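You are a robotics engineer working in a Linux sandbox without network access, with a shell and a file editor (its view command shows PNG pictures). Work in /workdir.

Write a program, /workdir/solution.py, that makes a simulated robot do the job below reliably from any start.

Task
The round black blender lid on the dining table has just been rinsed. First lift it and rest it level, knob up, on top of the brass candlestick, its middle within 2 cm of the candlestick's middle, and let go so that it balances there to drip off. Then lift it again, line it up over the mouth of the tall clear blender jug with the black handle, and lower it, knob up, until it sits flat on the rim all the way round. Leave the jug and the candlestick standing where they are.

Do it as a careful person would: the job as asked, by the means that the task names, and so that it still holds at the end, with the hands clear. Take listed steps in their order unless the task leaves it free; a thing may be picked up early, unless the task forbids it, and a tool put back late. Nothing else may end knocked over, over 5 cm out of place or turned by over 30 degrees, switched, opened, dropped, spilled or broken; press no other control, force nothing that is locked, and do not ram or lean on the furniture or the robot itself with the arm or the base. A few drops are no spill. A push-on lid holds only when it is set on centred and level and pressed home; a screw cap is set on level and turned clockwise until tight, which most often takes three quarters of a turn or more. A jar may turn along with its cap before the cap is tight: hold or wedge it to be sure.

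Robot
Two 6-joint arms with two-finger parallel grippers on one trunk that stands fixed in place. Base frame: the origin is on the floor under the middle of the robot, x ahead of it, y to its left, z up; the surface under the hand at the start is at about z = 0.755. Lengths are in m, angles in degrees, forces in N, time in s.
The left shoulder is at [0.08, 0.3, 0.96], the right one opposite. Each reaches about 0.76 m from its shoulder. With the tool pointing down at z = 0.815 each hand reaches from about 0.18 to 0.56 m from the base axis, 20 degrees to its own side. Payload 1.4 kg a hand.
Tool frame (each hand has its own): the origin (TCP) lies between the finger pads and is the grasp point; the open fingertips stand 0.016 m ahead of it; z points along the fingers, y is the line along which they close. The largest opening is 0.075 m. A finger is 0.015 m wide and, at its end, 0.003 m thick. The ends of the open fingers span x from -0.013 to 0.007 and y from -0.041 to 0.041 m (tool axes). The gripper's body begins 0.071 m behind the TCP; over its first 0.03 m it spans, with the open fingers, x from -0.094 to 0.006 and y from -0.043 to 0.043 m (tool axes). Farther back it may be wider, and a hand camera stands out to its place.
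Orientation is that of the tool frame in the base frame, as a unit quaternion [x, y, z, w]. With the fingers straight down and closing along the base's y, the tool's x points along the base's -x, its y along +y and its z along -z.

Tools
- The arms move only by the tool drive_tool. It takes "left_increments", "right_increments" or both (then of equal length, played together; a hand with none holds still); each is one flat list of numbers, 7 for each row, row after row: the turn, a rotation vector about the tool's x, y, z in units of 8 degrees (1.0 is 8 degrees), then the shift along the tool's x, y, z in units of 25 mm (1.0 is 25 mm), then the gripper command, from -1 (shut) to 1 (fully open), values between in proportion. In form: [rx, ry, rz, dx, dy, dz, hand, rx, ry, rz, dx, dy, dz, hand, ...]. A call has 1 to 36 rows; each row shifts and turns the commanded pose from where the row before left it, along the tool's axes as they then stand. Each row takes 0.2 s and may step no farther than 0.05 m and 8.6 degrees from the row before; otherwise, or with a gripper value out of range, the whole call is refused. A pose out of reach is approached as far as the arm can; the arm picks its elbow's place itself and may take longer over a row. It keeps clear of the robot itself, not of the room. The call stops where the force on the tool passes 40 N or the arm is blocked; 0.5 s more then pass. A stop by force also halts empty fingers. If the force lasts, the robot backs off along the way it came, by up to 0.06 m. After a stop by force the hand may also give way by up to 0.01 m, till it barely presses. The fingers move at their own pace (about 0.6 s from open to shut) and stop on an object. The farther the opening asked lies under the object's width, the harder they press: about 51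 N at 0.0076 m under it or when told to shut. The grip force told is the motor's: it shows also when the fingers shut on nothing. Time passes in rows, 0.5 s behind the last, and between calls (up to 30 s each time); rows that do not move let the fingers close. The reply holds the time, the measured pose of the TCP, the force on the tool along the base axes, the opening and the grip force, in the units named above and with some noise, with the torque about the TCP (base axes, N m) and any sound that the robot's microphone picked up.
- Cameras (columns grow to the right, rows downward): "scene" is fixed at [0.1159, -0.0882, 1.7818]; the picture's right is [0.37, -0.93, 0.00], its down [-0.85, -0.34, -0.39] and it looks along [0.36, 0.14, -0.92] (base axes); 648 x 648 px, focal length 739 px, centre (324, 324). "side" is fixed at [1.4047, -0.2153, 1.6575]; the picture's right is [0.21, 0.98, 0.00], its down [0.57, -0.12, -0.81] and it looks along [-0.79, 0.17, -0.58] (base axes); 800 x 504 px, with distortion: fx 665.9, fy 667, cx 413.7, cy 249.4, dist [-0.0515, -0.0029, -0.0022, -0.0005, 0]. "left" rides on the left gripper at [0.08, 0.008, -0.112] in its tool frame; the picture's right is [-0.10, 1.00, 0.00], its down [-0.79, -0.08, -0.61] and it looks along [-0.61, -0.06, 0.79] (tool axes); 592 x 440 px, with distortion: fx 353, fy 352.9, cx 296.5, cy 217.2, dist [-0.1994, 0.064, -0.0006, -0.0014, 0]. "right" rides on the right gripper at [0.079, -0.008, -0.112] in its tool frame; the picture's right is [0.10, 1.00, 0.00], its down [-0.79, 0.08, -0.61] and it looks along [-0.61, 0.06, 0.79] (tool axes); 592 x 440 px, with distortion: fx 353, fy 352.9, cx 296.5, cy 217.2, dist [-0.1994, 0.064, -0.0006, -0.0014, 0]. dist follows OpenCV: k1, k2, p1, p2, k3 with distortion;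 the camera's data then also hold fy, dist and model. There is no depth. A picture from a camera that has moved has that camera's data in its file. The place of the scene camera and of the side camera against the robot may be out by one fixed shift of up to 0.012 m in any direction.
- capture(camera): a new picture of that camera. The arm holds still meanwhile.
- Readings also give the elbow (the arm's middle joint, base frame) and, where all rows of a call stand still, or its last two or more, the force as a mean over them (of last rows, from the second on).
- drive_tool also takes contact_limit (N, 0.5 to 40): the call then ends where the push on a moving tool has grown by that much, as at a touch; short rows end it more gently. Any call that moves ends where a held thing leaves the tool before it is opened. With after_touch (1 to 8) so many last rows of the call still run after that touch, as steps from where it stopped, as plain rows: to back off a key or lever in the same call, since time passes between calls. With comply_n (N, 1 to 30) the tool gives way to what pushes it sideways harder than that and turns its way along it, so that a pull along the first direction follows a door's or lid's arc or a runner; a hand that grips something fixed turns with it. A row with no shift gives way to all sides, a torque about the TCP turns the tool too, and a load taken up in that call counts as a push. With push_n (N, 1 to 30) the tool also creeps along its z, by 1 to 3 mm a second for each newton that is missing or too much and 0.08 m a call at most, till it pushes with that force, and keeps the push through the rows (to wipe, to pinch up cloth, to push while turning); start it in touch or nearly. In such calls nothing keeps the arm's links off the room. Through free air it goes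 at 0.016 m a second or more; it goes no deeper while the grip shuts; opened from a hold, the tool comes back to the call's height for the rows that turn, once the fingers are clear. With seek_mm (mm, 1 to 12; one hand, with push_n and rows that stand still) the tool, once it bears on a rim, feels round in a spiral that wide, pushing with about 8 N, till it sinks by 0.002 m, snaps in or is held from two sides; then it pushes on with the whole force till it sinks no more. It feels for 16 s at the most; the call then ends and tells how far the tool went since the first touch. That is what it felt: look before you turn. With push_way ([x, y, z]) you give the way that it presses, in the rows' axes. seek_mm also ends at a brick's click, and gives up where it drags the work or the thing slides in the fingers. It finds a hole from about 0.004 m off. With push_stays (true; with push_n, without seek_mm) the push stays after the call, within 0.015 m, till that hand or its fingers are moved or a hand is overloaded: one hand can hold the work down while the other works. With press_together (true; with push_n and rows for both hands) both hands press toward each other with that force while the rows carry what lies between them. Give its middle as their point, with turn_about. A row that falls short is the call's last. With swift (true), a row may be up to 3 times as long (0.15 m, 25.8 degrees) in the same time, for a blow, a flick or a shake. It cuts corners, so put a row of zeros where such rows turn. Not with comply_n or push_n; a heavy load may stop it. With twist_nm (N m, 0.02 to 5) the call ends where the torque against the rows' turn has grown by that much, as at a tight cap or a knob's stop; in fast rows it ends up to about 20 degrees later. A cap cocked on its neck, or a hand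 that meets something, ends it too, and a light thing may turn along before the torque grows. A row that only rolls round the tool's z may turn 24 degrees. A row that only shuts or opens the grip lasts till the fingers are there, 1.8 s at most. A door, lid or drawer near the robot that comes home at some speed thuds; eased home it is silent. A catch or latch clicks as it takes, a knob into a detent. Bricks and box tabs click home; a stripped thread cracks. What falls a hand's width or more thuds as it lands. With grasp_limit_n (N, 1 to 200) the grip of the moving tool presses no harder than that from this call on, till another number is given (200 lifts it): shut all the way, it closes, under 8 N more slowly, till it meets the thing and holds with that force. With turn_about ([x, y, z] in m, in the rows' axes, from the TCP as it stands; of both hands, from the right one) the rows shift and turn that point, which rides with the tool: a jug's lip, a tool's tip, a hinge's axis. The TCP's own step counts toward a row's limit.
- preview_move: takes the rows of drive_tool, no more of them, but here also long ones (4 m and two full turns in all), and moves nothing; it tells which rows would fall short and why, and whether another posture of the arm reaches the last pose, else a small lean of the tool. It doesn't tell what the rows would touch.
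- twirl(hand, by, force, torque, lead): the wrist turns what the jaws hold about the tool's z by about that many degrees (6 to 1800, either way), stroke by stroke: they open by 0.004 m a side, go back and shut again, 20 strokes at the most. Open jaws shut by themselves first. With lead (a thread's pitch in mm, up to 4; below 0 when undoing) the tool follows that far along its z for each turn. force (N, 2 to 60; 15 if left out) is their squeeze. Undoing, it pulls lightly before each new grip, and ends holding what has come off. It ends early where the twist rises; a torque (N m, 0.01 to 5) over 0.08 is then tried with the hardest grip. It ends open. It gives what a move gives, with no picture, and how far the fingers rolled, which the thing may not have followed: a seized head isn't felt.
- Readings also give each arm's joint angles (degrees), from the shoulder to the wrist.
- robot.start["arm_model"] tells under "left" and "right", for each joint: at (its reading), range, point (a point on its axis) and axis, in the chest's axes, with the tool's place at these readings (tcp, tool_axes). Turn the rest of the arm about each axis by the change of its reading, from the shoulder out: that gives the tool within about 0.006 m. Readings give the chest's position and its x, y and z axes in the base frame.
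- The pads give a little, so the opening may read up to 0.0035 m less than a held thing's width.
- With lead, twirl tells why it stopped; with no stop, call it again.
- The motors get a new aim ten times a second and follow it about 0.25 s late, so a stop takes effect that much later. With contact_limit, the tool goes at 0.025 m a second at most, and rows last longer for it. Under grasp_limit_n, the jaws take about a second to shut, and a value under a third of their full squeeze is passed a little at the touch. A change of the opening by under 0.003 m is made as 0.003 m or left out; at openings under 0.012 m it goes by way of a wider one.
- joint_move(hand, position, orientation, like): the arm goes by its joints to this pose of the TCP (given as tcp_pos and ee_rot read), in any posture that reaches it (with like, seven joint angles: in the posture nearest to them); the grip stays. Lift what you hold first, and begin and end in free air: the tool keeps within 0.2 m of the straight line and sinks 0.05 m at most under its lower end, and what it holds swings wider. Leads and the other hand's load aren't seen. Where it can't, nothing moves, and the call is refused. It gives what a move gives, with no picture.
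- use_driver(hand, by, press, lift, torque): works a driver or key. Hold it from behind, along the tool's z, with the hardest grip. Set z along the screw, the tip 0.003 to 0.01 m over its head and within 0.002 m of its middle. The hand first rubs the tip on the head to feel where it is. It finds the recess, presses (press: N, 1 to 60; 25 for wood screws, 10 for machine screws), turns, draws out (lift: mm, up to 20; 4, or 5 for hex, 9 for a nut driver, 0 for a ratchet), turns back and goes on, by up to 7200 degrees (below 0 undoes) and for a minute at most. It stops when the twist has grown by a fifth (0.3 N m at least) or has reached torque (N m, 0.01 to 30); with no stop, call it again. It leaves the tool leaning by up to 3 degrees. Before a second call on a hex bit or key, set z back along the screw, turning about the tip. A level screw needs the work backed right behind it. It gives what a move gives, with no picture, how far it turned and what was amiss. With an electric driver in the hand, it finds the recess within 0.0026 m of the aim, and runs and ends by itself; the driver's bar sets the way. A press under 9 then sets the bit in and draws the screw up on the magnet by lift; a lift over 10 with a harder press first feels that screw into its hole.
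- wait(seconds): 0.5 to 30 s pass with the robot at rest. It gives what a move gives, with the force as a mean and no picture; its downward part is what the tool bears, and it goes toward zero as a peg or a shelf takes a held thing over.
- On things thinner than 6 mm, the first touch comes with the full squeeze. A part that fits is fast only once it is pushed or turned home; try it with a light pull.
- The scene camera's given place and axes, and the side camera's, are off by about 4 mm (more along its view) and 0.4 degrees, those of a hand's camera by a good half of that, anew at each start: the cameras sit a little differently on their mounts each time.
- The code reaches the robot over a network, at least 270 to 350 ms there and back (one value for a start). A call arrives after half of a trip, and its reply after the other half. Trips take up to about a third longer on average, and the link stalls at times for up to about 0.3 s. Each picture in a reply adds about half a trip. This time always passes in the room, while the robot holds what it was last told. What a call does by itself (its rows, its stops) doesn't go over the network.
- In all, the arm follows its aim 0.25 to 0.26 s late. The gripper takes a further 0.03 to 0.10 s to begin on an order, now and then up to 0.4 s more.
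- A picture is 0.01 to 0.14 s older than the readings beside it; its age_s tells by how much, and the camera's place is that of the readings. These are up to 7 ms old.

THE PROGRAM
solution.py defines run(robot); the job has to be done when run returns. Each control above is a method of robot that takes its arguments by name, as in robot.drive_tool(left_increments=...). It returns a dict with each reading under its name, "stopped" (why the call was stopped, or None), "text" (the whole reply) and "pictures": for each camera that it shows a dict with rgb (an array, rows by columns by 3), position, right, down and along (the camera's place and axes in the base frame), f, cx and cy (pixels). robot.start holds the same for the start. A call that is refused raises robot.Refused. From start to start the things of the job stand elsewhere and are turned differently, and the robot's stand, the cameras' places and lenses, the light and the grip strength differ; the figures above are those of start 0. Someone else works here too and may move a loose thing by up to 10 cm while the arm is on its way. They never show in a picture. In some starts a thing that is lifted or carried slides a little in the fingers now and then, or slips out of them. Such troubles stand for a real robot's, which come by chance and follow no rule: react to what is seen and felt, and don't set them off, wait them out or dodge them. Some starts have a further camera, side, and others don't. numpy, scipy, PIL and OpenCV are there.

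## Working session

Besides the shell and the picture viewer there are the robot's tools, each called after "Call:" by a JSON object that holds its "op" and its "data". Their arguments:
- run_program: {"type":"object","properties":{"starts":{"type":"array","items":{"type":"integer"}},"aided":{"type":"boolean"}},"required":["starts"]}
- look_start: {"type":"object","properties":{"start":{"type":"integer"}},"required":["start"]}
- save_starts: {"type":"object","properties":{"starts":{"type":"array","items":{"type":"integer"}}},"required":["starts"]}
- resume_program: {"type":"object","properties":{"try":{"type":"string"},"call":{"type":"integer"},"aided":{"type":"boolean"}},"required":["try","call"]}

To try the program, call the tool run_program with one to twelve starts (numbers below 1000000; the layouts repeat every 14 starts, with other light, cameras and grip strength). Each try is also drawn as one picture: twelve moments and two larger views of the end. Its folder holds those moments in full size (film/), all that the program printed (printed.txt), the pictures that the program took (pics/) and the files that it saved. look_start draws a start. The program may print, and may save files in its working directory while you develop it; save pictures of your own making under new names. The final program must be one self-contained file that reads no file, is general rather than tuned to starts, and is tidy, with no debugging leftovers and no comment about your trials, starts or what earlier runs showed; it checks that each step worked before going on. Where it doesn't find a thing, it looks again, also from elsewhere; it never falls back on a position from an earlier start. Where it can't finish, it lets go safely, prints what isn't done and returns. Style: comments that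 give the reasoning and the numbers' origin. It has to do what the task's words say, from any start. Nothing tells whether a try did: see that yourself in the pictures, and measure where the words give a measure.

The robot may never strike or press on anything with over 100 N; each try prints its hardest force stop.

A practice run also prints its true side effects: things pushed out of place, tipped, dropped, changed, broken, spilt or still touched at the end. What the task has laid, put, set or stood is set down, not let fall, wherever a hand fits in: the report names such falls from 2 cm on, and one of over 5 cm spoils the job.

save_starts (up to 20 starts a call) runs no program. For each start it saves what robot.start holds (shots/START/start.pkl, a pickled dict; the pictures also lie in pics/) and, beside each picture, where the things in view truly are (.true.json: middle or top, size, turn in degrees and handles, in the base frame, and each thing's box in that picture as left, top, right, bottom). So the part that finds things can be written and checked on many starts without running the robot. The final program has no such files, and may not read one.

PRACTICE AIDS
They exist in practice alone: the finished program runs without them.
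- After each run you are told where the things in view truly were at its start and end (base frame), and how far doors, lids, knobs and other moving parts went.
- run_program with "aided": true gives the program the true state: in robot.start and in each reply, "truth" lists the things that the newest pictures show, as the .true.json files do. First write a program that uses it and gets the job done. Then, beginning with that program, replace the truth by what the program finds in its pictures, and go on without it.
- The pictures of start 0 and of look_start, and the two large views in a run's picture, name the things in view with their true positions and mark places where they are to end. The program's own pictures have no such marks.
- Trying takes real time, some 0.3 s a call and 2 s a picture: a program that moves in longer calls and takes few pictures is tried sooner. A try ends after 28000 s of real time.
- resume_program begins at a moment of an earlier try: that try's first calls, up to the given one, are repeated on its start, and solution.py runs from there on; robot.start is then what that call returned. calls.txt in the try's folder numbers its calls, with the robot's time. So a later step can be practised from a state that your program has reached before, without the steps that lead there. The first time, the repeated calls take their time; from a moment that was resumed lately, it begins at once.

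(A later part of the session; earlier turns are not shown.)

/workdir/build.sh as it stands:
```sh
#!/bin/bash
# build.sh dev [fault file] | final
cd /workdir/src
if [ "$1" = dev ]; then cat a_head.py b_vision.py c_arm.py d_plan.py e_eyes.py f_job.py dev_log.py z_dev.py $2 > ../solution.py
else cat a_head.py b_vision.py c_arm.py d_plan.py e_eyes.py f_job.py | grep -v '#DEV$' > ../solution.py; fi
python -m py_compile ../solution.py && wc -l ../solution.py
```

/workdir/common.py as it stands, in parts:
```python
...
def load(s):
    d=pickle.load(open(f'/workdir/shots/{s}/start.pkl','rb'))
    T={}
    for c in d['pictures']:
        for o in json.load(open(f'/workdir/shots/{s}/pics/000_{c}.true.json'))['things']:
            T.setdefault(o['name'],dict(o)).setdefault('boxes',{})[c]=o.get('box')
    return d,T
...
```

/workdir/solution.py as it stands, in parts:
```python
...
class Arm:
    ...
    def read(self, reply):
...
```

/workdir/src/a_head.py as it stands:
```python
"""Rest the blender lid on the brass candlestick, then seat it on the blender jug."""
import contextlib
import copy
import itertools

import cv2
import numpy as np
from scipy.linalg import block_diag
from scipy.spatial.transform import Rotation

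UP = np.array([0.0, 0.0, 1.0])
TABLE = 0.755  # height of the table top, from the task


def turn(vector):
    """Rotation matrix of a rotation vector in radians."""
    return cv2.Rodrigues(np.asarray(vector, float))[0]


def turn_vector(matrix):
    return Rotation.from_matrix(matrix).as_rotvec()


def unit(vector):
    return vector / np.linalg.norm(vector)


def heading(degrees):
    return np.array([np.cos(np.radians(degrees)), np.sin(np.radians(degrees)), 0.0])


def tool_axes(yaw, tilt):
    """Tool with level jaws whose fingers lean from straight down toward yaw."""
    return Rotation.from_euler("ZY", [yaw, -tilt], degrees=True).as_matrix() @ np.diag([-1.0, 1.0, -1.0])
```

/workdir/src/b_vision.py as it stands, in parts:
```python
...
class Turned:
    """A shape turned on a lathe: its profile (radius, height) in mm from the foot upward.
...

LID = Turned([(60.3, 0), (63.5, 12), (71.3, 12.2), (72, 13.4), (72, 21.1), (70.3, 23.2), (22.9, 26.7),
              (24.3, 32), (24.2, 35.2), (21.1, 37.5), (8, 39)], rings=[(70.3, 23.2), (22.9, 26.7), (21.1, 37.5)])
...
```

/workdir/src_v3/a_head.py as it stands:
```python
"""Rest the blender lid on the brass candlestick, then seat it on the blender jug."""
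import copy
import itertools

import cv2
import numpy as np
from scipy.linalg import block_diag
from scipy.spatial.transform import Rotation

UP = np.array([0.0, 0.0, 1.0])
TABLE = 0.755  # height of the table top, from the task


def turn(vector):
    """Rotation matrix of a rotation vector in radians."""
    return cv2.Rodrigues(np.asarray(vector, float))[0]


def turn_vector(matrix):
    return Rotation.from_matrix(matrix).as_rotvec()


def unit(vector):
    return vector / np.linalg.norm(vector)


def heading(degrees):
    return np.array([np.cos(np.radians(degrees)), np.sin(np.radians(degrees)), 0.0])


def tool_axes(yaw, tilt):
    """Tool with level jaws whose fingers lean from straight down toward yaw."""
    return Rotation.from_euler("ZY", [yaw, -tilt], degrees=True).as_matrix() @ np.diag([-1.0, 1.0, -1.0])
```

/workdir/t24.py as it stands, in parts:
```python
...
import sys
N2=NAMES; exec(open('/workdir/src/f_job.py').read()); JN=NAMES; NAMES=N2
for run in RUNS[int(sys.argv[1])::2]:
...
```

```bash
cd /workdir; cat src/c_arm* src/d_plan*
```

```text
# ---------------------------------------------------------------- the arms

# Half the dead band that friction leaves in each joint (commanded minus read angle, moving one way
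# against moving the other), taken a little small so as not to overshoot. The shoulder's grows with
# the weight on it, and is given per metre of reach.
SLACK = np.radians([0.17, 0.0, 0.42, 0.35, 0.2, 0.22])
SLACK_PER_REACH = np.radians([0, 1.35, 0, 0, 0, 0])
DROOP = np.radians([0, -0.35, -0.2, -0.6, 0, 0])  # commanded minus read angle that the lid's weight adds
MIN_ELBOW = np.radians(24)  # the arm is straight at 16 degrees, and hard to steer near it
FAST, SLOW = 0.03, 0.012  # length of a 0.2 s row in free air, and near things
CAMERA = np.array([0.08, 0.0, -0.112])  # hand camera in the tool frame
# Balls (x, y, z, radius in the tool frame) that cover fingers, rails, wrist and camera.
HAND_BALLS = np.array(
    [(x, side * y, z, r) for side in (-1, 1) for x, y, z, r in
     [(-0.003, 0.040, 0.005, 0.012), (-0.018, 0.047, -0.035, 0.026),
      (-0.020, 0.045, -0.078, 0.030), (-0.070, 0.045, -0.078, 0.030)]]
    + [(-0.044, 0, -0.12, 0.045), (-0.10, 0, -0.125, 0.035), (-0.05, 0, -0.17, 0.06), (-0.044, 0, -0.24, 0.05),
       (0.04, 0, -0.125, 0.016), (*CAMERA, 0.022)])
# Corners of one open finger (tool frame), from its outline in the hand's camera.
FINGER = np.array([(-5, 37.5, 15.5), (6, 37.5, 15.5), (6, 40, 15.5), (11, 68, -52), (11, 37.5, -52),
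                   (-20, 37.5, 1), (-60, 37.5, -62), (-20, 66, -45)]) / 1000


class Arm:
    """Kinematics of one arm, and moves that allow for the friction in its joints."""

    def __init__(self, robot, hand):
        self.robot, self.hand = robot, hand
        model = robot.start["arm_model"][hand]
        chest, axes = np.array(robot.start["chest position"]), np.array(robot.start["chest axes"])
        self.joints = [i for i, (low, high) in enumerate(model["range"]) if high > low]
        self.zero = np.radians(model["at"])[self.joints]
        self.low, self.high = np.radians(model["range"])[self.joints].T + np.radians([[3], [-3]])
        self.low[2] = MIN_ELBOW
        self.points = chest + np.array(model["point"])[self.joints] @ axes
        self.axes = np.array([unit(a) for a in np.array(model["axis"])[self.joints] @ axes])
        self.tool = (chest + np.array(model["tcp"]) @ axes,
                     Rotation.from_matrix((np.array(model["tool_axes"]) @ axes).T).as_matrix())
        self.shoulder = self.points[0]
        self.grip, self.loaded = 1.0, False
        self.shift = np.zeros(3)  # from the scene camera's frame to this arm's readings, learnt at each grasp
        self.side = np.zeros(6)  # at which end of its dead band each joint lies: -1 to 1
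        self.sag = np.zeros(6)  # what else each joint has lately been off by
        self.read(robot.start)
        self.aim = self.pos, self.rot  # the commanded pose

    def read(self, reply):
        self.pos = np.array(reply[self.hand + "_tcp_pos"])
        self.rot = Rotation.from_quat(reply[self.hand + "_ee_rot"]).as_matrix()
        self.width, self.squeeze = reply[self.hand + "_grip_width"], reply[self.hand + "_finger_force"]
        # Joint angles are read to 0.1 degree only; the tool's pose gives them more finely.
        angles = np.radians(reply[self.hand + "_joint angles"])[self.joints]
        refined = self.solve(self.pos, self.rot, angles, limits=False)
        self.q = angles if refined is None else refined

    def chain(self, q):
        """Joint points, joint axes and the tool's place and axes at joint angles q."""
        rot, shift, points, axes = np.eye(3), np.zeros(3), [], []
        for point, axis, angle in zip(self.points, self.axes, q - self.zero):
            points.append(rot @ point + shift)
            axes.append(rot @ axis)
            rot = rot @ turn(axis * angle)
            shift = points[-1] - rot @ point
        return np.array(points), np.array(axes), rot @ self.tool[0] + shift, rot @ self.tool[1]

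    def solve(self, pos, rot, q=None, limits=True):
        """Joint angles near q for a tool pose (damped Newton steps), or None."""
        q = self.zero.copy() if q is None else q.copy()
        for _ in range(30):
            points, axes, at, facing = self.chain(q)
            error = np.r_[pos - at, 0.2 * turn_vector(rot @ facing.T)]
            if np.linalg.norm(error) < 5e-5:
                return q
            jacobian = np.vstack([np.cross(axes, at - points).T, 0.2 * axes.T])
            step = np.linalg.solve(jacobian.T @ jacobian + 1e-6 * np.eye(6), jacobian.T @ error)
            q += step / max(1.0, np.abs(step).max() / 0.4)
            if limits:
                q = np.clip(q, self.low, self.high)
        return None

    def bearing(self, point):
        """Direction from the shoulder to a point, in degrees."""
        return np.degrees(np.arctan2(point[1] - self.shoulder[1], point[0] - self.shoulder[0]))

    def to_tool(self, thing):
        """A thing's place and axes in the tool frame."""
        return self.rot.T @ (thing.pos - self.pos), self.rot.T @ thing.rot

    def balls(self, q):
        """Balls (x, y, z, radius) that cover hand and forearm."""
        points, _, at, facing = self.chain(q)
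        forearm = [(*(points[3] + share * (points[2] - points[3])), 0.05) for share in (0.3, 0.6, 0.9)]
        return np.vstack([np.c_[at + HAND_BALLS[:, :3] @ facing.T, HAND_BALLS[:, 3]], forearm])

    def hulls(self):
        """Clouds of points round the parts that hide things: two fingers, rails, motor, camera and links."""
        points = self.chain(self.q)[0]
        finger, rails = FINGER + [0, (self.width - 0.075) / 2, 0], self.width / 2 + 0.023
        boxes = [((-0.094, 0.006), (-rails, rails), (-0.10, -0.065)), ((-0.125, -0.01), (-0.03, 0.03), (-0.155, -0.10)),
                 ((0, 0.095), (-0.02, 0.02), (-0.135, -0.105))]
        hand = [finger, finger * [1, -1, 1], *(np.array(list(itertools.product(*box))) for box in boxes)]
        ring = 0.038 * np.array([heading(angle) for angle in range(0, 360, 45)])
        links = [np.vstack([points[i] + ring, points[i + 1] + ring]) for i in (2, 3, 4)]
        return [self.pos + corners @ self.rot.T for corners in hand] + links

    def path(self, poses, step=FAST):
        """Joint angles, one set a row, along straight lines through the poses; None if out of reach."""
        path, q, (pos, rot) = [], self.q, (self.pos, self.rot)
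        for to_pos, to_rot in poses:
            swing = turn_vector(to_rot @ rot.T)
            rows = int(1.3 * max(np.linalg.norm(to_pos - pos) / step, np.linalg.norm(swing) / np.radians(5))) + 1
            # Starting and ending gently keeps the soft joints from swinging past their aim.
            for share in (1 - np.cos(np.pi * np.arange(1, rows + 1) / rows)) / 2:
                q_next = self.solve(pos + share * (to_pos - pos), turn(share * swing) @ rot, q)
                if q_next is None or np.abs(q_next - q).max() > np.radians(25):
                    return None
                q = q_next
                path.append(q)
            pos, rot = to_pos, to_rot
        return path

    def follow(self, path, touching=False):
        """Drive along a path. Each joint is aimed ahead by its dead band in the way it has to go."""
        aims, before = [], self.q
        for q in path:
            # A joint that has less than 0.1 degree to go only takes up that share of its slack.
            self.side = np.clip(self.side + 2 * (q - before) / np.radians(0.1), -1, 1)
            slack = SLACK + SLACK_PER_REACH * np.linalg.norm((self.chain(q)[2] - self.shoulder)[:2])
            aims.append(self.chain(q + self.side * slack + self.loaded * DROOP + self.sag)[2:])
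            before = q
        stopped = self.drive(aims)
        if not stopped and not touching:
            self.sag = np.clip(self.sag + path[-1] - self.q, -np.radians(1.5), np.radians(1.5))
        return stopped

    def drive(self, aims, grips=None):
        """Send commanded poses as rows; returns why the robot stopped, or None."""
        rows, (pos, rot) = [], self.aim
        for (to_pos, to_rot), grip in zip(aims, grips or itertools.repeat(self.grip)):
            swing, shift = turn_vector(rot.T @ to_rot), to_pos - pos
            parts = int(max(np.linalg.norm(swing) / np.radians(8.4), np.linalg.norm(shift) / 0.048)) + 1
            for _ in range(parts):
                rows.append([*np.degrees(swing) / parts / 8, *rot.T @ shift / parts / 0.025, grip])
                rot = rot @ turn(swing / parts)
            pos, self.grip = to_pos, grip
        for first in range(0, len(rows), 36):
            flat = [float(value) for row in rows[first:first + 36] for value in row]
            reply = self.robot.drive_tool(**{self.hand + "_increments": flat})
            self.read(reply)
            if reply["stopped"]:
                self.aim, self.side = (self.pos, self.rot), np.zeros(6)
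                return reply["stopped"]
        self.aim = pos, rot
        return None

    def set_grip(self, *grips):
        """Run the fingers through these commands, one a row, with the arm still."""
        self.drive([self.aim] * len(grips), grips)

    def holds_knob(self):
        """Whether the fingers press on something as wide as the knob (49 mm)."""
        return 0.04 < self.width < 0.06 and self.squeeze > 10

# ---------------------------------------------------------------- planning

MARGIN = 0.035  # kept from everything: covers the scene camera's error plus the arm's lag
# Balls that cover the held lid, relative to the TCP.
LID_BALLS = np.array([(*(0.055 * heading(a) - 0.027 * UP), 0.018) for a in range(0, 360, 30)]
                     + [(0, 0, -0.027, 0.018)])


def gaps(arm, q, posts, other):
    """Distances from the arm to each upright cylinder (x, y, radius, top), the table, the trunk and the other arm."""
    balls = arm.balls(q)
    trunk = (balls[:len(HAND_BALLS), 0] - balls[:len(HAND_BALLS), 3]).min() - 0.12  # the trunk ends at x = 0.12
    if arm.loaded:
        balls = np.vstack([balls, LID_BALLS + [*arm.chain(q)[2], 0]])
    centres, radii = balls[:, :3], balls[:, 3]
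    beside = np.linalg.norm(centres[:, None, :2] - posts[:, :2], axis=2) - posts[:, 2]
    above = centres[:, 2:] - posts[:, 3]
    to_posts = np.hypot(np.maximum(beside, 0), np.maximum(above, 0)) - radii[:, None]
    to_other = np.linalg.norm(centres[:, None] - other[:, :3], axis=2) - radii[:, None] - other[:, 3]
    return np.r_[to_posts.min(axis=0), (centres[:, 2] - radii).min() - TABLE, trunk, to_other.min()]


def find_route(arm, pos, rot, posts, other):
    """The shortest clear path to a pose, straight or by one via point; None if there is none."""
    goal = arm.solve(pos, rot, arm.q)
    if goal is None:
        return None

    def clearance(q):
        return gaps(arm, q, posts, other)

    def radial(point):
        return turn(UP * np.radians(arm.bearing(point)))

    def length(via):
        return np.linalg.norm(via - arm.pos) + np.linalg.norm(via - pos)

    def via_pose(via):
        # The tool turns with the arm's bearing, so a lid that is level at both ends stays level.
        first, last = radial(arm.pos).T @ arm.rot, radial(pos).T @ rot
        share = np.linalg.norm(via - arm.pos) / length(via)
        return via, radial(via) @ turn(share * turn_vector(last @ first.T)) @ first

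    top = max(arm.pos[2], pos[2])
    vias = itertools.product([arm.pos[0], pos[0], *np.arange(0.24, 0.60, 0.02)],
                             np.linspace(arm.pos[1], pos[1], 7), [top, top + 0.07, top + 0.14, top + 0.21])
    vias = sorted(map(np.array, vias), key=length)
    for margin in (MARGIN, MARGIN / 2):
        # Where an end of the path is itself nearer to a thing, the path may come as near.
        need = np.minimum(margin, np.minimum(clearance(arm.q), clearance(goal)) - 0.004)
        for poses in itertools.chain([[]], ([via_pose(via)] for via in vias)):
            if poses:
                q = arm.solve(*poses[0], goal)
                if q is None or (clearance(q) < need).any():
                    continue
            path = arm.path(poses + [(pos, rot)])
            if path and all((clearance(q) >= need).all() for q in path):
                return path
    return None


def grasp_height(tilt):
    """Height of the TCP over the lid's foot when fingers that lean by tilt degrees take the knob.

    The lid's top is 23 mm high where the open fingertips come down; their corner lies 16 mm
    ahead of the TCP and 7 mm beside it. They stay 4 mm clear, which leaves 8 mm of knob between the pads.
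    """
    return 0.0275 + 0.016 * np.cos(np.radians(tilt)) + 0.007 * np.sin(np.radians(tilt))


BEHIND = 0.006  # the TCP stays this far short of the lid's axis, so that the leaning tips meet the knob's middle
LIFT = 0.04  # the lid is first lifted straight up by this much, which takes its plug well out of the jug
HOVER = 0.045  # the lid arrives this far over its target: the arm's readings may be 15 mm off


def grasp_pose(foot, yaw, tilt):
    return foot + grasp_height(tilt) * UP - BEHIND * heading(yaw), tool_axes(yaw, tilt)


def standoff(yaw, tilt):
    """From the grasp back to where the hand's camera sees the whole lid below its fingers."""
    return -0.09 * heading(yaw) + (0.03 + 0.09 * np.tan(np.radians(max(0, 55 - tilt)))) * UP


def free_yaw(arm, foot, tilt, margin, posts, other, liked):
    """A direction from which the arm can take or leave the lid at foot with margin to spare, or None.

    It is as near as can be to liked, which counts in degrees from the arm's own direction.
    """
    posts = posts[np.linalg.norm(posts[:, :2] - foot[:2], axis=1) > 0.03]  # not what the lid rests on
    for swing in sorted(range(-45, 46, 15), key=lambda swing: abs(swing - liked)):
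        yaw = arm.bearing(foot) + swing
        pos, rot = grasp_pose(foot, yaw, tilt)
        farther = margin * heading(arm.bearing(foot))
        for offset in (farther + HOVER * UP, farther, -farther, standoff(yaw, tilt)):
            q = arm.solve(pos + offset, rot)
            if q is None:
                break
            *beside, table, trunk, other_arm = gaps(arm, q, posts, other)
            if min(table, trunk) < 0.02 or min(*beside, other_arm) < 0.01:
                break
        else:
            return yaw
    return None


def viewpoints(watcher, aim, distances, tilts, holder, posts, other):
    """Poses (yaw, pos, rot) from which a free hand's camera sees the point aim just past its fingertips, best first."""
    ray = unit(np.array([0, 0, 0.016]) - CAMERA)
    holder_yaw = np.degrees(np.arctan2(holder.rot[1, 2], holder.rot[0, 2]))
    found = []
    for distance, tilt, swing in itertools.product(distances, tilts, range(-80, 81, 10)):
        yaw = watcher.bearing(aim) + swing
        rot = tool_axes(yaw, tilt)
        pos = aim - rot @ (distance * ray + CAMERA)
        q = watcher.solve(pos, rot, watcher.q)
        if q is None or gaps(watcher, q, posts, other).min() < MARGIN:
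            continue
        # Looking across the holding arm keeps its gripper out of the way; a bent wrist and a far camera cost.
        across = abs((yaw - holder_yaw + 180) % 360 - 180)
        cost = max(0, 85 - across) + 0.3 * abs(swing) + 300 * distance + 0.3 * abs(tilt - tilts[0])
        # So does anything tall that stands in the line of sight.
        before, aside = ((aim[:2] - posts[:, :2]) @ heading(yaw + angle)[:2] for angle in (0, 90))
        cost += 60 * ((before > 0.1) & (np.abs(aside) < posts[:, 2] + 0.04) & (posts[:, 3] > aim[2] - 0.03)).any()
        found.append((cost, yaw, pos, rot))
    return [entry[1:] for entry in sorted(found, key=lambda entry: entry[0])]
```

```bash
cd /workdir; cat src/e_eyes*
```

```text
# ---------------------------------------------------------------- finding and measuring

# Bars for an outline's support. A thing in plain sight has about half of its lines on edges, since
# some lie in glare or shade; wood grain and clutter give a misplaced outline up to about a third.
FAINT, SURE, CLEAR = 0.3, 0.38, 0.45
SEAT = {STICK: STICK.height, JUG: JUG.height - 0.012}  # where the lid's foot ends; its plug is 12 mm long
# Where to seek things: the part of the table that an arm reaches, beyond the robot's own round foot.
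SPOTS = [np.array([x, y, TABLE]) for x in np.arange(0.38, 0.8, 0.1) for y in np.arange(-0.45, 0.5, 0.1)]
# The middle line of the jug's handle: distance from the jug's axis, and height.
HANDLE = np.array([(80, 183), (90, 183), (100, 182), (109, 176), (113, 165), (113, 150), (113, 130),
                   (113, 110), (110, 90), (100, 80)]) / 1000


class Eyes:
    """Takes pictures and turns them into views."""

    def __init__(self, robot, arms):
        self.robot, self.arms, self.mounts = robot, arms, {}
        for arm in arms:
            # A hand's camera sits a little off its given place; the fingers in its picture show how.
            picture = robot.start["pictures"][arm.hand]
            camera = Camera(picture, (0.002, 0.002, 0.002, 0.25, 0.25, 0.25))
            fingers = Thing(FINGERS, arm.pos, FIXED, arm.rot)
            adjust([(View(picture["rgb"], camera), fingers)], (6, 4, 3, 2, 1.5, 1, 1))
            self.mounts[arm] = arm.rot.T @ (camera.pos - arm.pos), arm.rot.T @ camera.rot

    def hand_view(self, arm):
        picture = self.robot.capture(camera=arm.hand)["pictures"][arm.hand]
        camera = Camera(picture, FIXED)
        camera.place(arm.pos + arm.rot @ self.mounts[arm][0], arm.rot @ self.mounts[arm][1], FIXED)
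        return View(picture["rgb"], camera).without(*arm.hulls()[:3])

    def fixed_view(self, name="scene"):
        picture = self.robot.capture(camera=name)["pictures"][name]
        return View(picture["rgb"], Camera(picture, FIXED))

    def lid_from(self, arm, pos, rot, reach):
        """The lid near an expected pose as the arm's own camera sees it, or None."""
        view = self.hand_view(arm)
        guesses = around(view, LID, pos, rot, reach * np.linspace(-0.5, 0.5, 5), (-4, 0, 4), (-4, 0, 4))
        support, lid = match(view, guesses, reach, 8)[0]
        # Glare draws edges a few mm inside the rim. Only a second, finer search tells them from the true ones.
        guesses = [guess for pose in ((lid.pos, lid.rot), (pos, rot))
                   for guess in around(view, LID, *pose, np.linspace(-0.006, 0.006, 5), (-2, 0, 2), range(-4, 5, 2))]
        support, lid = max((support, lid), match(view, guesses, 0.006, 6, rough=200)[0], key=lambda fit: fit[0])
        self.last = support, view, lid  #DEV
        return lid if support > SURE else None


def find_standing(view, shape, spots, reach=0.052, bar=SURE):
    """The shape standing upright within reach of one of the spots, in a fixed camera's view, or None."""
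    support, thing = match(view, [Thing(shape, spot, STANDING) for spot in spots], reach)[0]
    find_standing.last = support, thing  #DEV
    return thing if support > bar else None


def handle_bearings(view, jug):
    """Directions from the jug's axis, in degrees, in which a dark band may be its handle."""
    bearings, contrasts = np.arange(0, 360, 4), []
    for bearing in bearings:
        line = jug.pos + HANDLE[:, :1] * heading(bearing) + HANDLE[:, 1:] * UP
        across = np.array([-0.016, -0.003, 0.003, 0.016])[:, None] * heading(bearing + 90)  # it is 18 mm thick
        light = np.log(sample(view.rgb, view.camera.pixels(line[:, None] + across))[..., 0] + 10)
        contrasts.append(np.mean(light[:, [0, 3]].min(axis=1) - light[:, 1:3].min(axis=1)))
    # Where no direction stands out, many are kept, and the jug gets a wide berth all round.
    return bearings[contrasts >= max(contrasts) - max(0.12, max(contrasts) / 4)]


def highest(lid):
    """Height of the highest point on the lower edge of the lid's plug."""
    return lid.pos[2] + LID.profile[1, 0] * np.sin(np.radians(lid.tilt()))


class Gauge:
    """Measures the lid against its target, in the frame of the scene camera.

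    The free hand's camera, which looks from the side, shows height, tilt and sideways offset.
    It shows distance poorly, and the scene camera's view from above makes up for that.
    """

    def __init__(self, eyes, watcher, target):
        self.eyes, self.watcher = eyes, watcher
        self.target = Thing(target.shape, target.pos, FIXED)
        self.seat = target.pos + SEAT[target.shape] * UP
        self.station = None  # the pose of the watcher's camera

    def is_home(self, lid):
        """Whether the plug is down all round. Heights are measured to some 2 mm; on the jug's rim it is 12 mm up."""
        return highest(lid) < self.seat[2] + 0.007

    def side_view(self, lid):
        """A view from the watcher whose camera is placed by the target in it, or None."""
        view, target = self.eyes.hand_view(self.watcher), self.target
        camera = view.camera
        as_read = camera.pos, camera.rot
        if self.station:
            # A still arm only creeps, and the first picture showed the most of the target.
            camera.place(*self.station, (0.0006, 0.0006, 0.0006, 0.2, 0.2, 0.2))
            uncovered = view.without(lid.hull(0.004))
            adjust([(uncovered, target)])
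            if uncovered.support(target) > FAINT:
                return view
            camera.place(*as_read, FIXED)  # the play in the wrist has let the hand swing
        # The camera is turned by up to 6 degrees from where it is read, and some cm nearer or farther.
        depths, rolls = np.linspace(-0.03, 0.03, 5), range(-6, 7, 3)
        guesses = around(view, target.shape, target.pos, np.eye(3), depths, rolls, (-2, 2))
        support, seen = match(view, guesses, 0.08, 8)[0]
        self.found = support  #DEV
        if support < SURE:
            return None
        # The target stands upright, and in the direction in which the scene camera found it.
        ray, due = seen.lean().T @ (seen.pos - camera.pos), target.pos - camera.pos
        righting = turn(UP * (np.arctan2(due[1], due[0]) - np.arctan2(ray[1], ray[0]))) @ seen.lean().T
        pos = target.pos + righting @ (camera.pos - seen.pos)
        # Faint glass tells poorly from how high it is seen. The arm's reading tells it to 2 or 3 mm.
        camera.place(pos, righting @ camera.rot, (0.03, 0.03, 0.002, 8, 8, 8))
        camera.guess = np.r_[pos[:2], as_read[0][2]], camera.rot
        adjust([(view, target)])
        self.station = camera.pos, camera.rot
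        return view

    def measure(self, expected, reach, shift):
        """The lid within reach of where it is expected, or None unless both cameras agree on it.

        shift leads from this frame to the arms' readings, if the lid is just where it is expected.
        """
        side = self.side_view(expected)
        if side is None:
            return None
        above, fits = self.eyes.fixed_view(), []
        hulls = [hull - shift - expected.pos for arm in self.eyes.arms for hull in arm.hulls()]
        depths, rolls = (-reach / 2, 0, reach / 2), np.linspace(-5, 5, 5)
        guesses = around(side, LID, expected.pos, expected.rot, depths, rolls, (-3, 3))
        for _, seen in match(side, guesses, reach, 15)[:2]:
            ray = unit(seen.pos - side.camera.pos)
            nearest = seen.pos + ray * (ray @ (expected.pos - seen.pos))
            for farther in np.linspace(-reach, reach, 2 * round(reach / 0.007) + 1):
                lid = Thing(LID, nearest + farther * ray, LOOSE, seen.rot)
                # Each camera is tied to the target well across its line of sight, but poorly along it.
                views = (side.pinned(lid.pos, 0.004, 0.0007),
                         above.pinned(lid.pos, 0.012, 0.0015).without(*(lid.pos + hull for hull in hulls)))
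                adjust([(view, lid) for view in views], (4, 3, 2, 1.5, 1, 0.8))
                fits.append(([view.support(lid) for view in views], lid))
                lid.views = views  #DEV
        supports, lid = max(fits, key=lambda fit: sum(fit[0]))
        self.last = supports, sorted([(round(sum(f[0]),2)) for f in fits if np.linalg.norm(f[1].pos-lid.pos)>.004])[-1:], *lid.views, lid  #DEV
        return lid if min(supports) > FAINT else None
```

```bash
cd /workdir; cat src/f_job*
```

```text
# ---------------------------------------------------------------- the job

NAMES = {LID: "lid", STICK: "candlestick", JUG: "jug"}
# Per target: the height to look at, and the camera's distances and the hand's tilts that show lid and target whole.
WATCH = {STICK: (0.895, (0.30, 0.34, 0.38), (45, 35)), JUG: (0.93, (0.36, 0.40, 0.44), (38, 46, 30))}
LOW = 0.008  # the lid is lined up this far over its target: more than the arm overshoots on the way down
# Where the lid may be laid down to change hands: in front of the robot, within both arms' reach.
MIDWAY = [np.array([x, y, TABLE]) for x in (0.45, 0.50, 0.55) for y in np.arange(-0.2, 0.21, 0.04)]
CARRIES = 16  # two do the job; the rest are there to make up for setbacks


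class Setback(Exception):
    """A step did not work. The job goes on from a new look at the table."""


class Job:
    """Carries the lid from wherever it is found to its next place, until it sits on the jug."""

    def __init__(self, robot):
        self.robot = robot
        self.arms = [Arm(robot, "left"), Arm(robot, "right")]
        self.eyes = Eyes(robot, self.arms)
        self.things = {}  # where each shape was last seen, in the scene camera's frame
        self.handle = []  # the directions in which the jug's handle may point
        self.under = None  # the shape that the lid was last seen to rest on; None for the table
        self.set_on = None  # the shape that it has been set down on properly since it was last gripped
        self.reaching = None  # the arm whose fingers are at the lid
        self.taken = None  # while the lid is held: where it lay, by that arm's readings
        self.in_hand = None  # and its pose in the tool frame
        self.used_yaws = {STICK: [], JUG: []}  # directions from which a line-up was watched before
        self.misses = 0  # reaches that did not end at the knob; after each, the hand comes from another side
        self.dripped = self.seated = False
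        self.problem = "the lid does not stay where it is put"

    def run(self):
        """Look, judge what has been done, and make the next carry. The last three rounds only let go and look."""
        for begun in range(CARRIES + 3):
            try:
                self.clear_hands()
                self.survey()
                self.dripped |= self.rests_on(STICK, 0.02)  # the task's measure
                self.seated = self.rests_on(JUG, 0.012)  # the plug's play, and what the scene camera may be off by
                if self.seated or begun >= CARRIES:
                    return
                self.move_lid()
            except (Setback, self.robot.Refused) as setback:
                self.problem = str(setback)

    # ------------------------------------------------------------ where things are

    def survey(self):
        """Find the lid, on the table or on top of one of the other two, and then those."""
        view = self.eyes.fixed_view()
        tops = {shape: self.things[shape].pos + SEAT[shape] * UP for shape in SEAT if shape in self.things}
        lid = self.locate(view, LID, SPOTS + list(tops.values()))
        self.under = next((shape for shape, top in tops.items() if abs(lid.pos[2] - top[2]) < 0.01), None)
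        for shape in SEAT:
            if shape is not self.under:  # the lid hides what it rests on
                self.locate(view, shape, SPOTS)

    def rests_on(self, shape, within):
        """Whether the lid was set down on this shape and has stayed there, so near to its middle."""
        aside = np.linalg.norm((self.things[LID].pos - self.things[shape].pos)[:2])
        return self.set_on is shape and self.under is shape and aside < within

    def locate(self, view, shape, spots):
        thing = find_standing(view, shape, spots)
        if thing is None:
            for rough in self.look_elsewhere(shape, spots):
                # Once seen from elsewhere, a fainter outline at that spot will do.
                view = self.eyes.fixed_view()
                thing = find_standing(view, shape, [rough], 0.06, FAINT)
                if thing is None and shape is LID:  # the hand that takes it looks at it up close anyway
                    thing = Thing(LID, rough, STANDING)
                if thing:
                    break
            else:
                raise Setback(f"the {NAMES[shape]} is not to be seen")
        self.note(view, thing)
        return thing

    def note(self, view, thing):
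        self.things[thing.shape] = thing
        if thing.shape is JUG:
            self.handle = handle_bearings(view, thing)

    def look_elsewhere(self, shape, spots):
        """Yield rough places of a thing as the side camera, if there is one, and the raised hands see it."""
        if "side" in self.robot.start["pictures"]:
            thing = find_standing(self.eyes.fixed_view("side"), shape, spots)
            if thing:
                yield thing.pos
        for arm in self.arms:
            pos = np.array([0.30, 0.6 * arm.shoulder[1], 1.05])  # as high as the wrist can look down from
            self.travel(arm, pos, tool_axes(arm.bearing([0.6, pos[1] / 2]), 15))
            view = self.eyes.hand_view(arm)
            self.rest(arm)
            guesses = [guess for spot in spots
                       for guess in around(view, shape, spot, np.eye(3), (-0.05, 0, 0.05), [0], [0])]
            support, thing = match(view, guesses, 0.06, 12)[0]
            if support > SURE:
                rough = view.camera.pos + thing.lean().T @ (thing.pos - view.camera.pos)
                yield np.r_[rough[:2], min(spots, key=lambda spot: np.linalg.norm(spot - rough))[2]]

    def look_again(self, shapes):
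        """Note those shapes that the scene camera now finds up to 0.12 m away. Returns whether there were any."""
        view, moved = self.eyes.fixed_view(), False
        for shape in shapes:
            old = self.things[shape]
            spots = [old.pos + [x, y, 0] for x, y in itertools.product((-0.08, 0, 0.08), repeat=2)]
            # An arm may hide the thing now, so only a clear sight of it elsewhere counts.
            new = shape is not self.under and find_standing(view, shape, spots, 0.042, max(CLEAR, view.support(old)))
            if new and np.linalg.norm(new.pos - old.pos) > 0.005:
                self.note(view, new)
                moved = True
        return moved

    def posts(self, shift, with_lid=True):
        """Upright cylinders (x, y, radius, top) round the things that stand about, shifted into an arm's frame."""
        posts = [(*thing.pos[:2], shape.radius, thing.pos[2] + shape.height) for shape, thing in self.things.items()
                 if shape is not LID or (with_lid and not self.taken)]
        for bearing in self.handle:  # the handle reaches from 73 to 123 mm from the jug's axis, and 190 mm up
            posts.append((*(self.things[JUG].pos + 0.098 * heading(bearing))[:2], 0.025, TABLE + 0.19))
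        return np.reshape(posts, (-1, 4)) + [*shift[:2], 0, 0]

    # ------------------------------------------------------------ moves

    def other(self, arm):
        return self.arms[arm is self.arms[0]]

    def other_balls(self, arm):
        """Balls that cover the other arm, and the lid if that holds it."""
        other = self.other(arm)
        lid = [LID_BALLS + [*other.pos, 0]] if other.loaded else []
        return np.vstack([other.balls(other.q), *lid])

    def route(self, arm, pos, rot):
        return find_route(arm, pos, rot, self.posts(arm.shift), self.other_balls(arm))

    def travel(self, arm, pos, rot):
        """Go to a pose round whatever is in the way."""
        self.go(arm, self.route(arm, pos, rot))

    def step(self, arm, *poses, touching=False):
        """Go a short way through these poses, straight and slowly."""
        self.go(arm, arm.path(poses, SLOW), touching)

    @staticmethod
    def go(arm, path, touching=False):
        """Follow a path, and make sure that the arm was not stopped and still has what it carries."""
        if path is None:
            raise Setback(f"the {arm.hand} arm has no clear way")
        stopped = arm.follow(path, touching)
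        if arm.loaded and not arm.holds_knob():
            raise Setback("the lid slipped out of the fingers")
        if stopped:
            raise Setback(stopped)

    def rise(self, arm, height):
        """Go straight up by height, or as much of it as is within reach."""
        paths = (arm.path([(arm.pos + share * height * UP, arm.rot)], SLOW) for share in (1, 0.6, 0.3, 0))
        self.go(arm, next(filter(None, paths), None))

    def rest(self, arm):
        """Put an arm beside the table's near corner, where it hides nothing from the scene camera."""
        pos = np.array([0.27, 0.45 * np.sign(arm.shoulder[1]), 0.98])
        if np.linalg.norm(arm.pos - pos) > 0.03:
            self.travel(arm, pos, tool_axes(arm.bearing(pos), 30))

    def clear_hands(self):
        """Bring both hands to rest, empty. A lid that is still held goes back to where it was taken."""
        arm = self.reaching or self.arms[0]
        with contextlib.suppress(Setback):  # if the free arm has no way yet, it goes after the other
            self.rest(self.other(arm))
        if self.taken and self.still_held(arm):
            self.rise(arm, LIFT)
            self.lay(arm, self.taken.pos, self.taken.rot, 0.002)
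        if self.reaching:
            self.let_go(arm)
        self.rest(arm)
        self.rest(self.other(arm))

    # ------------------------------------------------------------ choosing the next carry

    def move_lid(self):
        """Take the lid to the first of its next places that one arm can take it to."""
        for shape, foot in self.next_places():
            plan = self.plan(self.things[LID].pos, foot)
            if plan:
                break
        else:
            raise Setback("no arm reaches both the lid and its next place")
        arm, tilt, take_yaw, leave_yaw = plan
        self.pick(arm, take_yaw, tilt)
        self.look_again(SEAT)
        rot = turn(np.radians(leave_yaw - take_yaw) * UP) @ self.taken.rot
        if shape is None:
            self.lay(arm, foot + arm.shift, rot, 0.006)
            self.let_go(arm)
        else:
            gauge = self.set_down(arm, self.things[shape], rot)
            self.let_go(arm)
            if shape is STICK or self.sits_flat(arm, gauge):  # on the candlestick it is level or it falls
                self.set_on = shape

    def next_places(self):
        """Yield (what it would rest on, place of its foot): the lid's goal, then places on the way there.

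        A far jug is reached only with fingers so flat that they cannot take the lid from the table;
        a lid that has fallen back there then goes by way of the candlestick again.
        """
        jug, stick = (self.things[shape].pos + shape.height * UP for shape in (JUG, STICK))
        if self.dripped:
            yield JUG, jug
        if not (self.dripped and self.under is STICK):
            yield STICK, stick
        posts = self.posts(np.zeros(3), with_lid=False)
        for spot in sorted(MIDWAY, key=lambda spot: np.linalg.norm(spot - stick)):
            room = np.linalg.norm(posts[:, :2] - spot[:2], axis=1) - posts[:, 2] - LID.radius
            if self.under is None and room.min() > MARGIN and self.plan(spot, stick):
                yield None, spot

    def plan(self, start, end):
        """An arm, its tilt and its directions at both ends for a carry of the lid; None if nothing fits.

        The tilt has to be the same at both ends to keep the lid level. More tilt gives more reach,
        but brings the hand's camera nearer to the table.
        """
        arms = sorted(self.arms, key=lambda arm: np.linalg.norm(start - arm.shoulder))
        for margin, tilt, arm in itertools.product((0.03, 0.02, 0.01), range(38, 76, 3), arms):
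            posts, other = self.posts(arm.shift, with_lid=False), self.other_balls(arm)
            take_yaw, leave_yaw = (free_yaw(arm, foot + arm.shift, tilt, margin, posts, other, liked)
                                   for foot, liked in ((start, (0, 15, -15)[self.misses % 3]), (end, 0)))
            if None not in (take_yaw, leave_yaw):
                return arm, tilt, take_yaw, leave_yaw
        return None

    # ------------------------------------------------------------ taking the lid and leaving it

    def pick(self, arm, yaw, tilt):
        """Grip the lid by its knob and lift it."""
        foot = self.things[LID].pos + arm.shift
        pos, rot = grasp_pose(foot, yaw, tilt)
        self.travel(arm, pos + standoff(yaw, tilt), rot)
        if self.look_again(NAMES):
            raise Setback("things keep being moved")
        self.reaching = arm
        lid = self.home_in(arm, foot)
        if lid is None:
            self.misses += 1
            raise Setback("the hand does not find its way round the knob")
        if np.linalg.norm(lid.pos - self.things[LID].pos) < 0.04:  # any more, and the lid has been moved
            arm.shift = lid.pos - self.things[LID].pos
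        self.taken, self.in_hand, self.set_on, arm.loaded = lid, arm.to_tool(lid), None, True
        arm.set_grip(0.6, 0.4, 0.2, -1)  # slowly up to the knob, then the full squeeze
        if not self.still_held(arm):
            raise Setback("the fingers missed the knob")
        self.rise(arm, LIFT)
        self.check_hold(arm)

    def home_in(self, arm, foot):
        """Steer the open fingers round the knob by the hand's camera. Returns the lid as it then sees it, or None."""
        lid = self.eyes.lid_from(arm, foot, np.eye(3), 0.05)
        for _ in range(9):
            if lid is None:
                break
            # The wrist's play turns all that its camera sees. The lid lies level, so its lean tells by how much.
            up, righting = lid.rot[:, 2], lid.lean().T
            ahead = unit(np.cross(arm.rot[:, 1], up))
            height = grasp_height(np.degrees(np.arccos(-arm.rot[:, 2] @ up)))
            way = righting @ (lid.pos + height * up - BEHIND * ahead - arm.pos)
            aside, above = np.linalg.norm(way[:2]), -way[2]
            if aside < 0.003 and -0.0025 < above < 0.003:  # within the 4 mm that the fingertips keep from the lid
                return lid
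            # Down by stages: 30 mm up the fingertips clear the knob, 10 mm up they are level with its top.
            stage = 0.03 if aside > 0.008 or above > 0.045 else 0.01 if aside > 0.003 or above > 0.018 else 0
            roll = np.clip(arm.rot[:, 1] @ up, -0.1, 0.1) if stage else 0  # the jaws are set level on the way
            way += stage * UP
            self.step(arm, (arm.pos + way, turn(-roll * ahead) @ arm.rot))
            lid = self.eyes.lid_from(arm, lid.pos + way - lid.lean() @ way, lid.rot, 0.018)
        return None

    def held(self, arm):
        """The held lid's place and axes by the arm's readings."""
        return arm.pos + arm.rot @ self.in_hand[0], arm.rot @ self.in_hand[1]

    def tool_for(self, pos, rot):
        """The tool's pose that gives the held lid this place and these axes."""
        rot = rot @ self.in_hand[1].T
        return pos - rot @ self.in_hand[0], rot

    @staticmethod
    def still_held(arm):
        """Shut the fingers, which also brings fresh readings, and tell whether the knob is between them."""
        arm.set_grip(-1)
        return arm.holds_knob()

    def check_hold(self, arm):
        """Feel that the lid is in the fingers, and see how it lies there now: it may have slid."""
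        lid = self.still_held(arm) and self.eyes.lid_from(arm, *self.held(arm), 0.015)
        if not lid:
            raise Setback("the lid slipped in the fingers")
        self.in_hand = arm.to_tool(lid)

    def lay(self, arm, pos, rot, deeper):
        """Set the lid down by the arm's readings alone, aiming deeper by as much as they may be off."""
        self.travel(arm, *self.tool_for(pos + HOVER * UP, rot))
        for height in (0.025, 0.012):
            self.step(arm, self.tool_for(pos + height * UP, rot))
        self.step(arm, self.tool_for(pos - deeper * UP, rot), touching=True)
        self.step(arm, (arm.pos, arm.rot), touching=True)  # aim where the hand has got to, so that it stops pressing

    def let_go(self, arm):
        """Open the fingers slowly, lift them off the knob and draw them back."""
        if self.taken:
            self.things[LID] = Thing(LID, self.held(arm)[0] - arm.shift, STANDING)
            arm.set_grip(0.2, 0.4, 0.6, 0.8, 1, 1)
        self.taken, self.reaching, arm.loaded = None, None, False
        self.rise(arm, 0.028)
        path = self.route(arm, arm.pos + 0.015 * UP - 0.1 * unit(arm.rot[:, 2] * [1, 1, 0]), arm.rot)
        if path:
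            self.go(arm, path)

    # ------------------------------------------------------------ setting the lid on its target

    def set_down(self, arm, target, rot):
        """Carry the lid over its target and lower it home under the free hand's eye. Returns the gauge."""
        top, gauge = target.pos + target.shape.height * UP, None
        self.travel(arm, *self.tool_for(top + arm.shift + HOVER * UP, rot))
        for attempt in range(6):
            if gauge is None or attempt % 2 == 0:  # after two failures the view itself may be at fault
                gauge, aim = self.watch(arm, target), top
            self.check_hold(arm)
            lid = self.line_up(arm, gauge, aim)
            lid = lid and self.lower(arm, gauge, lid, aim)
            if lid and gauge.is_home(lid):
                return gauge
            if lid is None:
                gauge = None
            elif lid.tilt() > 2:  # the plug has caught on the rim, and leans away from where it did
                aim = aim + 0.003 * unit(lid.rot[:, 2] * [1, 1, 0])
            self.rise(arm, top[2] + HOVER + arm.shift[2] - self.held(arm)[0][2])
        raise Setback(f"the lid does not go home on the {NAMES[target.shape]}")

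    def watch(self, holder, target):
        """Bring the free hand to where it sees lid and target from the side, by choice from a new direction."""
        watcher, (height, distances, tilts) = self.other(holder), WATCH[target.shape]
        aim, used = np.r_[(target.pos + watcher.shift)[:2], height], self.used_yaws[target.shape]
        poses = viewpoints(watcher, aim, distances, tilts, holder, self.posts(watcher.shift), self.other_balls(watcher))
        poses.sort(key=lambda pose: sum(abs(pose[0] - yaw) < 15 for yaw in used))
        for yaw, pos, rot in poses[:8]:
            path = self.route(watcher, pos, rot)
            if path:
                used.append(yaw)
                self.go(watcher, path)
                return Gauge(self.eyes, watcher, target)
        raise Setback(f"the free hand cannot get a view of the {NAMES[target.shape]}")

    def measure(self, arm, gauge, expected, reach=0.014):
        """The held lid as the gauge finds it, or None."""
        held = self.held(arm)[0]
        lid = gauge.measure(expected, reach, held - expected.pos)
        if lid:
            arm.shift = held - lid.pos
        return lid

    def line_up(self, arm, gauge, aim):
        """Bring the lid level and just over the point aim. Returns it as last measured, or None if sight is lost."""
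        lid = self.measure(arm, gauge, Thing(LID, aim + HOVER * UP, LOOSE), 0.03)
        for done in range(12):
            if lid is None:
                break
            aside, gap = np.linalg.norm((lid.pos - aim)[:2]), lid.pos[2] - aim[2]
            # The plug has 4 mm of play in the mouth; the arm's smallest steps scatter by about 1 mm.
            if gap < LOW + 0.004 and aside < 0.001 + 0.0002 * done and lid.tilt() < 1.5 + 0.15 * done:
                return lid
            goal = aim + max(LOW if aside < 0.006 and lid.tilt() < 4 else 0.02, gap - 0.02) * UP
            righting = lid.lean().T if lid.tilt() > 1 else np.eye(3)
            pos, rot = self.tool_for(goal + arm.shift, righting @ self.held(arm)[1])
            # Each move ends going down, so that friction holds the joints back the same way every time.
            self.step(arm, (np.r_[pos[:2], max(arm.pos[2], pos[2] + 0.012)], rot), (pos, rot))
            lid = self.measure(arm, gauge, Thing(LID, self.held(arm)[0] - arm.shift, LOOSE, righting @ lid.rot))
        return None

    def lower(self, arm, gauge, lid, aim):
        """Lower the lid until it bears on something. Returns it as last measured, or None if sight is lost."""
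        for _ in range(4):
            # The last step aims 2 mm too deep; the soft arm then just hands the weight over.
            due = max(gauge.seat[2] - 0.002, lid.pos[2] - 0.015)
            self.step(arm, self.tool_for(np.r_[aim[:2], due] + arm.shift, self.held(arm)[1]), touching=True)
            lid = self.measure(arm, gauge, Thing(LID, self.held(arm)[0] - arm.shift, LOOSE, lid.rot))
            if lid is None or (due < gauge.seat[2] and gauge.is_home(lid)) or highest(lid) > due + 0.008:
                break
        return lid

    def sits_flat(self, arm, gauge):
        """Whether the lid lies level on the jug. With its plug on the rim it leans by 5 degrees (12 mm in 130)."""
        for again in range(3):
            if again:
                gauge = self.watch(arm, gauge.target)
            lid = gauge.measure(Thing(LID, gauge.seat, LOOSE), 0.014, arm.shift)
            if lid:
                return lid.tilt() < 3
        return False


def run(robot):
    job = Job(robot)
    job.run()
    if not job.seated:
        missing = "seated on the jug" if job.dripped else "rested on the candlestick or seated on the jug"
        print(f"Not done: the lid has not been {missing} ({job.problem}).")
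```

```bash
cd /workdir && cp -r src src_backup_016 && python - <<'EOF'
import re
def sub(path, old, new):
    s = open(path).read()
    assert s.count(old) == 1, (path, old, s.count(old))
    open(path, 'w').write(s.replace(old, new))

sub('src/a_head.py', '"""Rest the blender lid on the brass candlestick, then seat it on the blender jug."""\n',
'''"""Rest the blender lid on the brass candlestick, then seat it on the blender jug.

The three things are found by fitting their outlines to the edges in the scene camera's picture.
The arms' readings are off by more than the job allows, so every fine move is steered by sight:
one hand finds the knob with its own camera, and the other hand's camera, together with the scene
camera, measures the held lid against its target while it is lined up and lowered. After each carry,
and after any setback such as a slip, the hands draw back and a new look decides what is left to do.
"""
''')
sub('src/b_vision.py', 'LID = Turned([(60.3, 0)', '''# All sizes are traced from the outlines that the things and the fingers show in the cameras' pictures.
LID = Turned([(60.3, 0)''')
sub('src/e_eyes.py', "# The middle line of the jug's handle: distance from the jug's axis, and height.",
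    "# The middle line of the jug's handle, traced like the profiles: distance from the jug's axis, and height.")
sub('src/f_job.py', '''        for _ in range(9):
            if lid is None:
                break
            # The wrist's play''', '''        for done in range(11):
            if lid is None:
                break
            # The wrist's play''')
sub('src/f_job.py', '''            if aside < 0.003 and -0.0025 < above < 0.003:  # within the 4 mm that the fingertips keep from the lid
                return lid
''', '''            # Four steps lead to the knob. If the joints then stick and skip, up to 5 mm will do: a pad is 15 mm wide.
            near = np.clip(0.001 + 0.0005 * done, 0.003, 0.005)
            if aside < near and -0.0025 < above < 0.003:  # within the 4 mm that the fingertips keep from the lid
                return lid
''')
sub('src/f_job.py', '0.01 if aside > 0.003 or above > 0.018 else 0', '0.01 if aside > near or above > 0.018 else 0')
sub('src/d_plan.py', '\n# ---------------------------------------------------------------- planning', '\n\n# ---------------------------------------------------------------- planning')
EOF
./build.sh final; awk 'length>120' solution.py; grep -n "DEV\|print\|open(" solution.py; python -m pyflakes solution.py 2>&1 | head; python -m pycodestyle --max-line-length=120 solution.py 2>&1 | head
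python - <<'EOF'
import ast,collections,re
src=open('/workdir/solution.py').read()
t=ast.parse(src)
names=set()
for n in ast.walk(t):
    if isinstance(n,(ast.FunctionDef,ast.ClassDef)): names.add(n.name)
    if isinstance(n,ast.Name) and isinstance(n.ctx,ast.Store): names.add(n.id)
    if isinstance(n,ast.Attribute) and isinstance(n.ctx,ast.Store): names.add(n.attr)
    if isinstance(n,ast.arg): names.add(n.arg)
loads=collections.Counter()
for n in ast.walk(t):
    if isinstance(n,ast.Name) and isinstance(n.ctx,ast.Load): loads[n.id]+=1
    if isinstance(n,ast.Attribute) and isinstance(n.ctx,ast.Load): loads[n.attr]+=1
print('unused:',[n for n in names if not loads[n]])
EOF
grep -n -B3 -A1 "^# -----" solution.py | head -60
```

```text
1233 ../solution.py
1233:        print(f"Not done: the lid has not been {missing} ({job.problem}).")
python3.13: No module named pyflakes
python3.13: No module named pycodestyle
unused: ['_']
41-    return Rotation.from_euler("ZY", [yaw, -tilt], degrees=True).as_matrix() @ np.diag([-1.0, 1.0, -1.0])
42-
43-
44:# ---------------------------------------------------------------- shapes
45-
--
126-                   (7.5, 43.7, -13.7), (9.2, 46.9, -26.3)])
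127-
128-
129:# ---------------------------------------------------------------- seeing
130-
--
381-        guesses.append(Thing(shape, middle + farther * ray - leant[:, 2] * shape.height / 2, LOOSE, leant))
382-    return guesses
383-
384:# ---------------------------------------------------------------- the arms
385-
--
545-        return 0.04 < self.width < 0.06 and self.squeeze > 10
546-
547-
548:# ---------------------------------------------------------------- planning
549-
--
673-    return [entry[1:] for entry in sorted(found, key=lambda entry: entry[0])]
674-
675-
676:# ---------------------------------------------------------------- finding and measuring
677-
--
817-        return lid if min(supports) > FAINT else None
818-
819-
820:# ---------------------------------------------------------------- the job
821-
```

```bash
cd /workdir && ls; ls runs | tail -30; python - <<'EOF'
import glob,json
for f in sorted(glob.glob('shots/*/pics/*scene*.true.json'))[:60]:
    d=json.load(open(f))
    print(f.split('/')[1], str(d)[:300])
    break
EOF
```

```text
__pycache__
aided.py
build.sh
cal.py
common.py
data.py
devhead.py
fcal.py
fing.py
fitplay.py
fits.pkl
jl.py
kin.py
lidfits.pkl
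m0.png
m1.png
moves.pkl
o0.txt
o1.txt
own.py
own0.pkl
own1.pkl
pics
runs
shots
show.py
sides.pkl
sides.py
solution.py
src
src_backup_016
src_v1
src_v2
src_v3
start0
stickviews.pkl
t1.py
t10.py
t11.py
t12.py
t13.py
t14.py
t15.py
t16.py
t17.py
t18.py
t19.py
t2.py
t20.py
t21.py
t22.py
t23.py
t24.py
t25.py
t26.py
t27.py
t28.py
t29.py
t3.py
t30.py
t31.py
t32.py
t33.py
t34.py
t35.py
t36.py
t37.py
t38.py
t4.py
t5.py
t6.py
t7.py
t8.py
t9.py
tomo_jug.pkl
tomo_stick.pkl
v1.py
v2.py
vis.py
013_start6
014_start1
014_start12
014_start13
014_start8
014_start9
015_start20
015_start21
015_start22
015_start23
015_start24
015_start25
015_start26
015_start27
015_start28
015_start29
015_start30
015_start31
016_start28
016_start32
016_start33
016_start34
016_start35
016_start36
016_start37
016_start38
016_start39
016_start40
016_start41
016_start42
0 {'time_s': 0.0, 'things': [{'name': 'blender lid', 'centre': [0.513, -0.194, 0.774], 'size': [0.148, 0.144, 0.039], 'yaw': 35.0, 'tilt': 0, 'foot_top_z': [0.755, 0.794], 'handles': [[0.513, -0.194, 0.788]], 'box': [435, 345, 540, 446]}, {'name': 'brass candlestick', 'centre': [0.457, 0.251, 0.797], 
```

```bash
cd /workdir && sed -i '1s/^$/\n/' src/c_arm.py && ./build.sh final && sed -n 380,388p solution.py && python - <<'EOF'
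import glob,json,collections
c=collections.Counter()
for f in sorted(glob.glob('shots/*/pics/*scene*.true.json')):
    d=json.load(open(f))
    for t in d['things']:
        c[(t['name'],tuple(t['foot_top_z']),tuple(t['size']))]+=1
for k,v in sorted(c.items()): print(k,v)
EOF
cp solution.py final_017.py
```

```text
1234 ../solution.py
        leant = turn(np.radians(roll * ray + pitch * unit(np.cross(ray, UP)))) @ rot
        guesses.append(Thing(shape, middle + farther * ray - leant[:, 2] * shape.height / 2, LOOSE, leant))
    return guesses


# ---------------------------------------------------------------- the arms

# Half the dead band that friction leaves in each joint (commanded minus read angle, moving one way
# against moving the other), taken a little small so as not to overshoot. The shoulder's grows with
('blender jug', (0.755, 0.96), (0.19, 0.136, 0.205)) 20
('blender lid', (0.755, 0.794), (0.148, 0.144, 0.039)) 20
('brass candlestick', (0.755, 0.84), (0.072, 0.072, 0.085)) 20
('juice jug', (0.755, 0.885), (0.123, 0.08, 0.13)) 2
('sparkling water jug', (0.755, 0.886), (0.115, 0.072, 0.13)) 2
```

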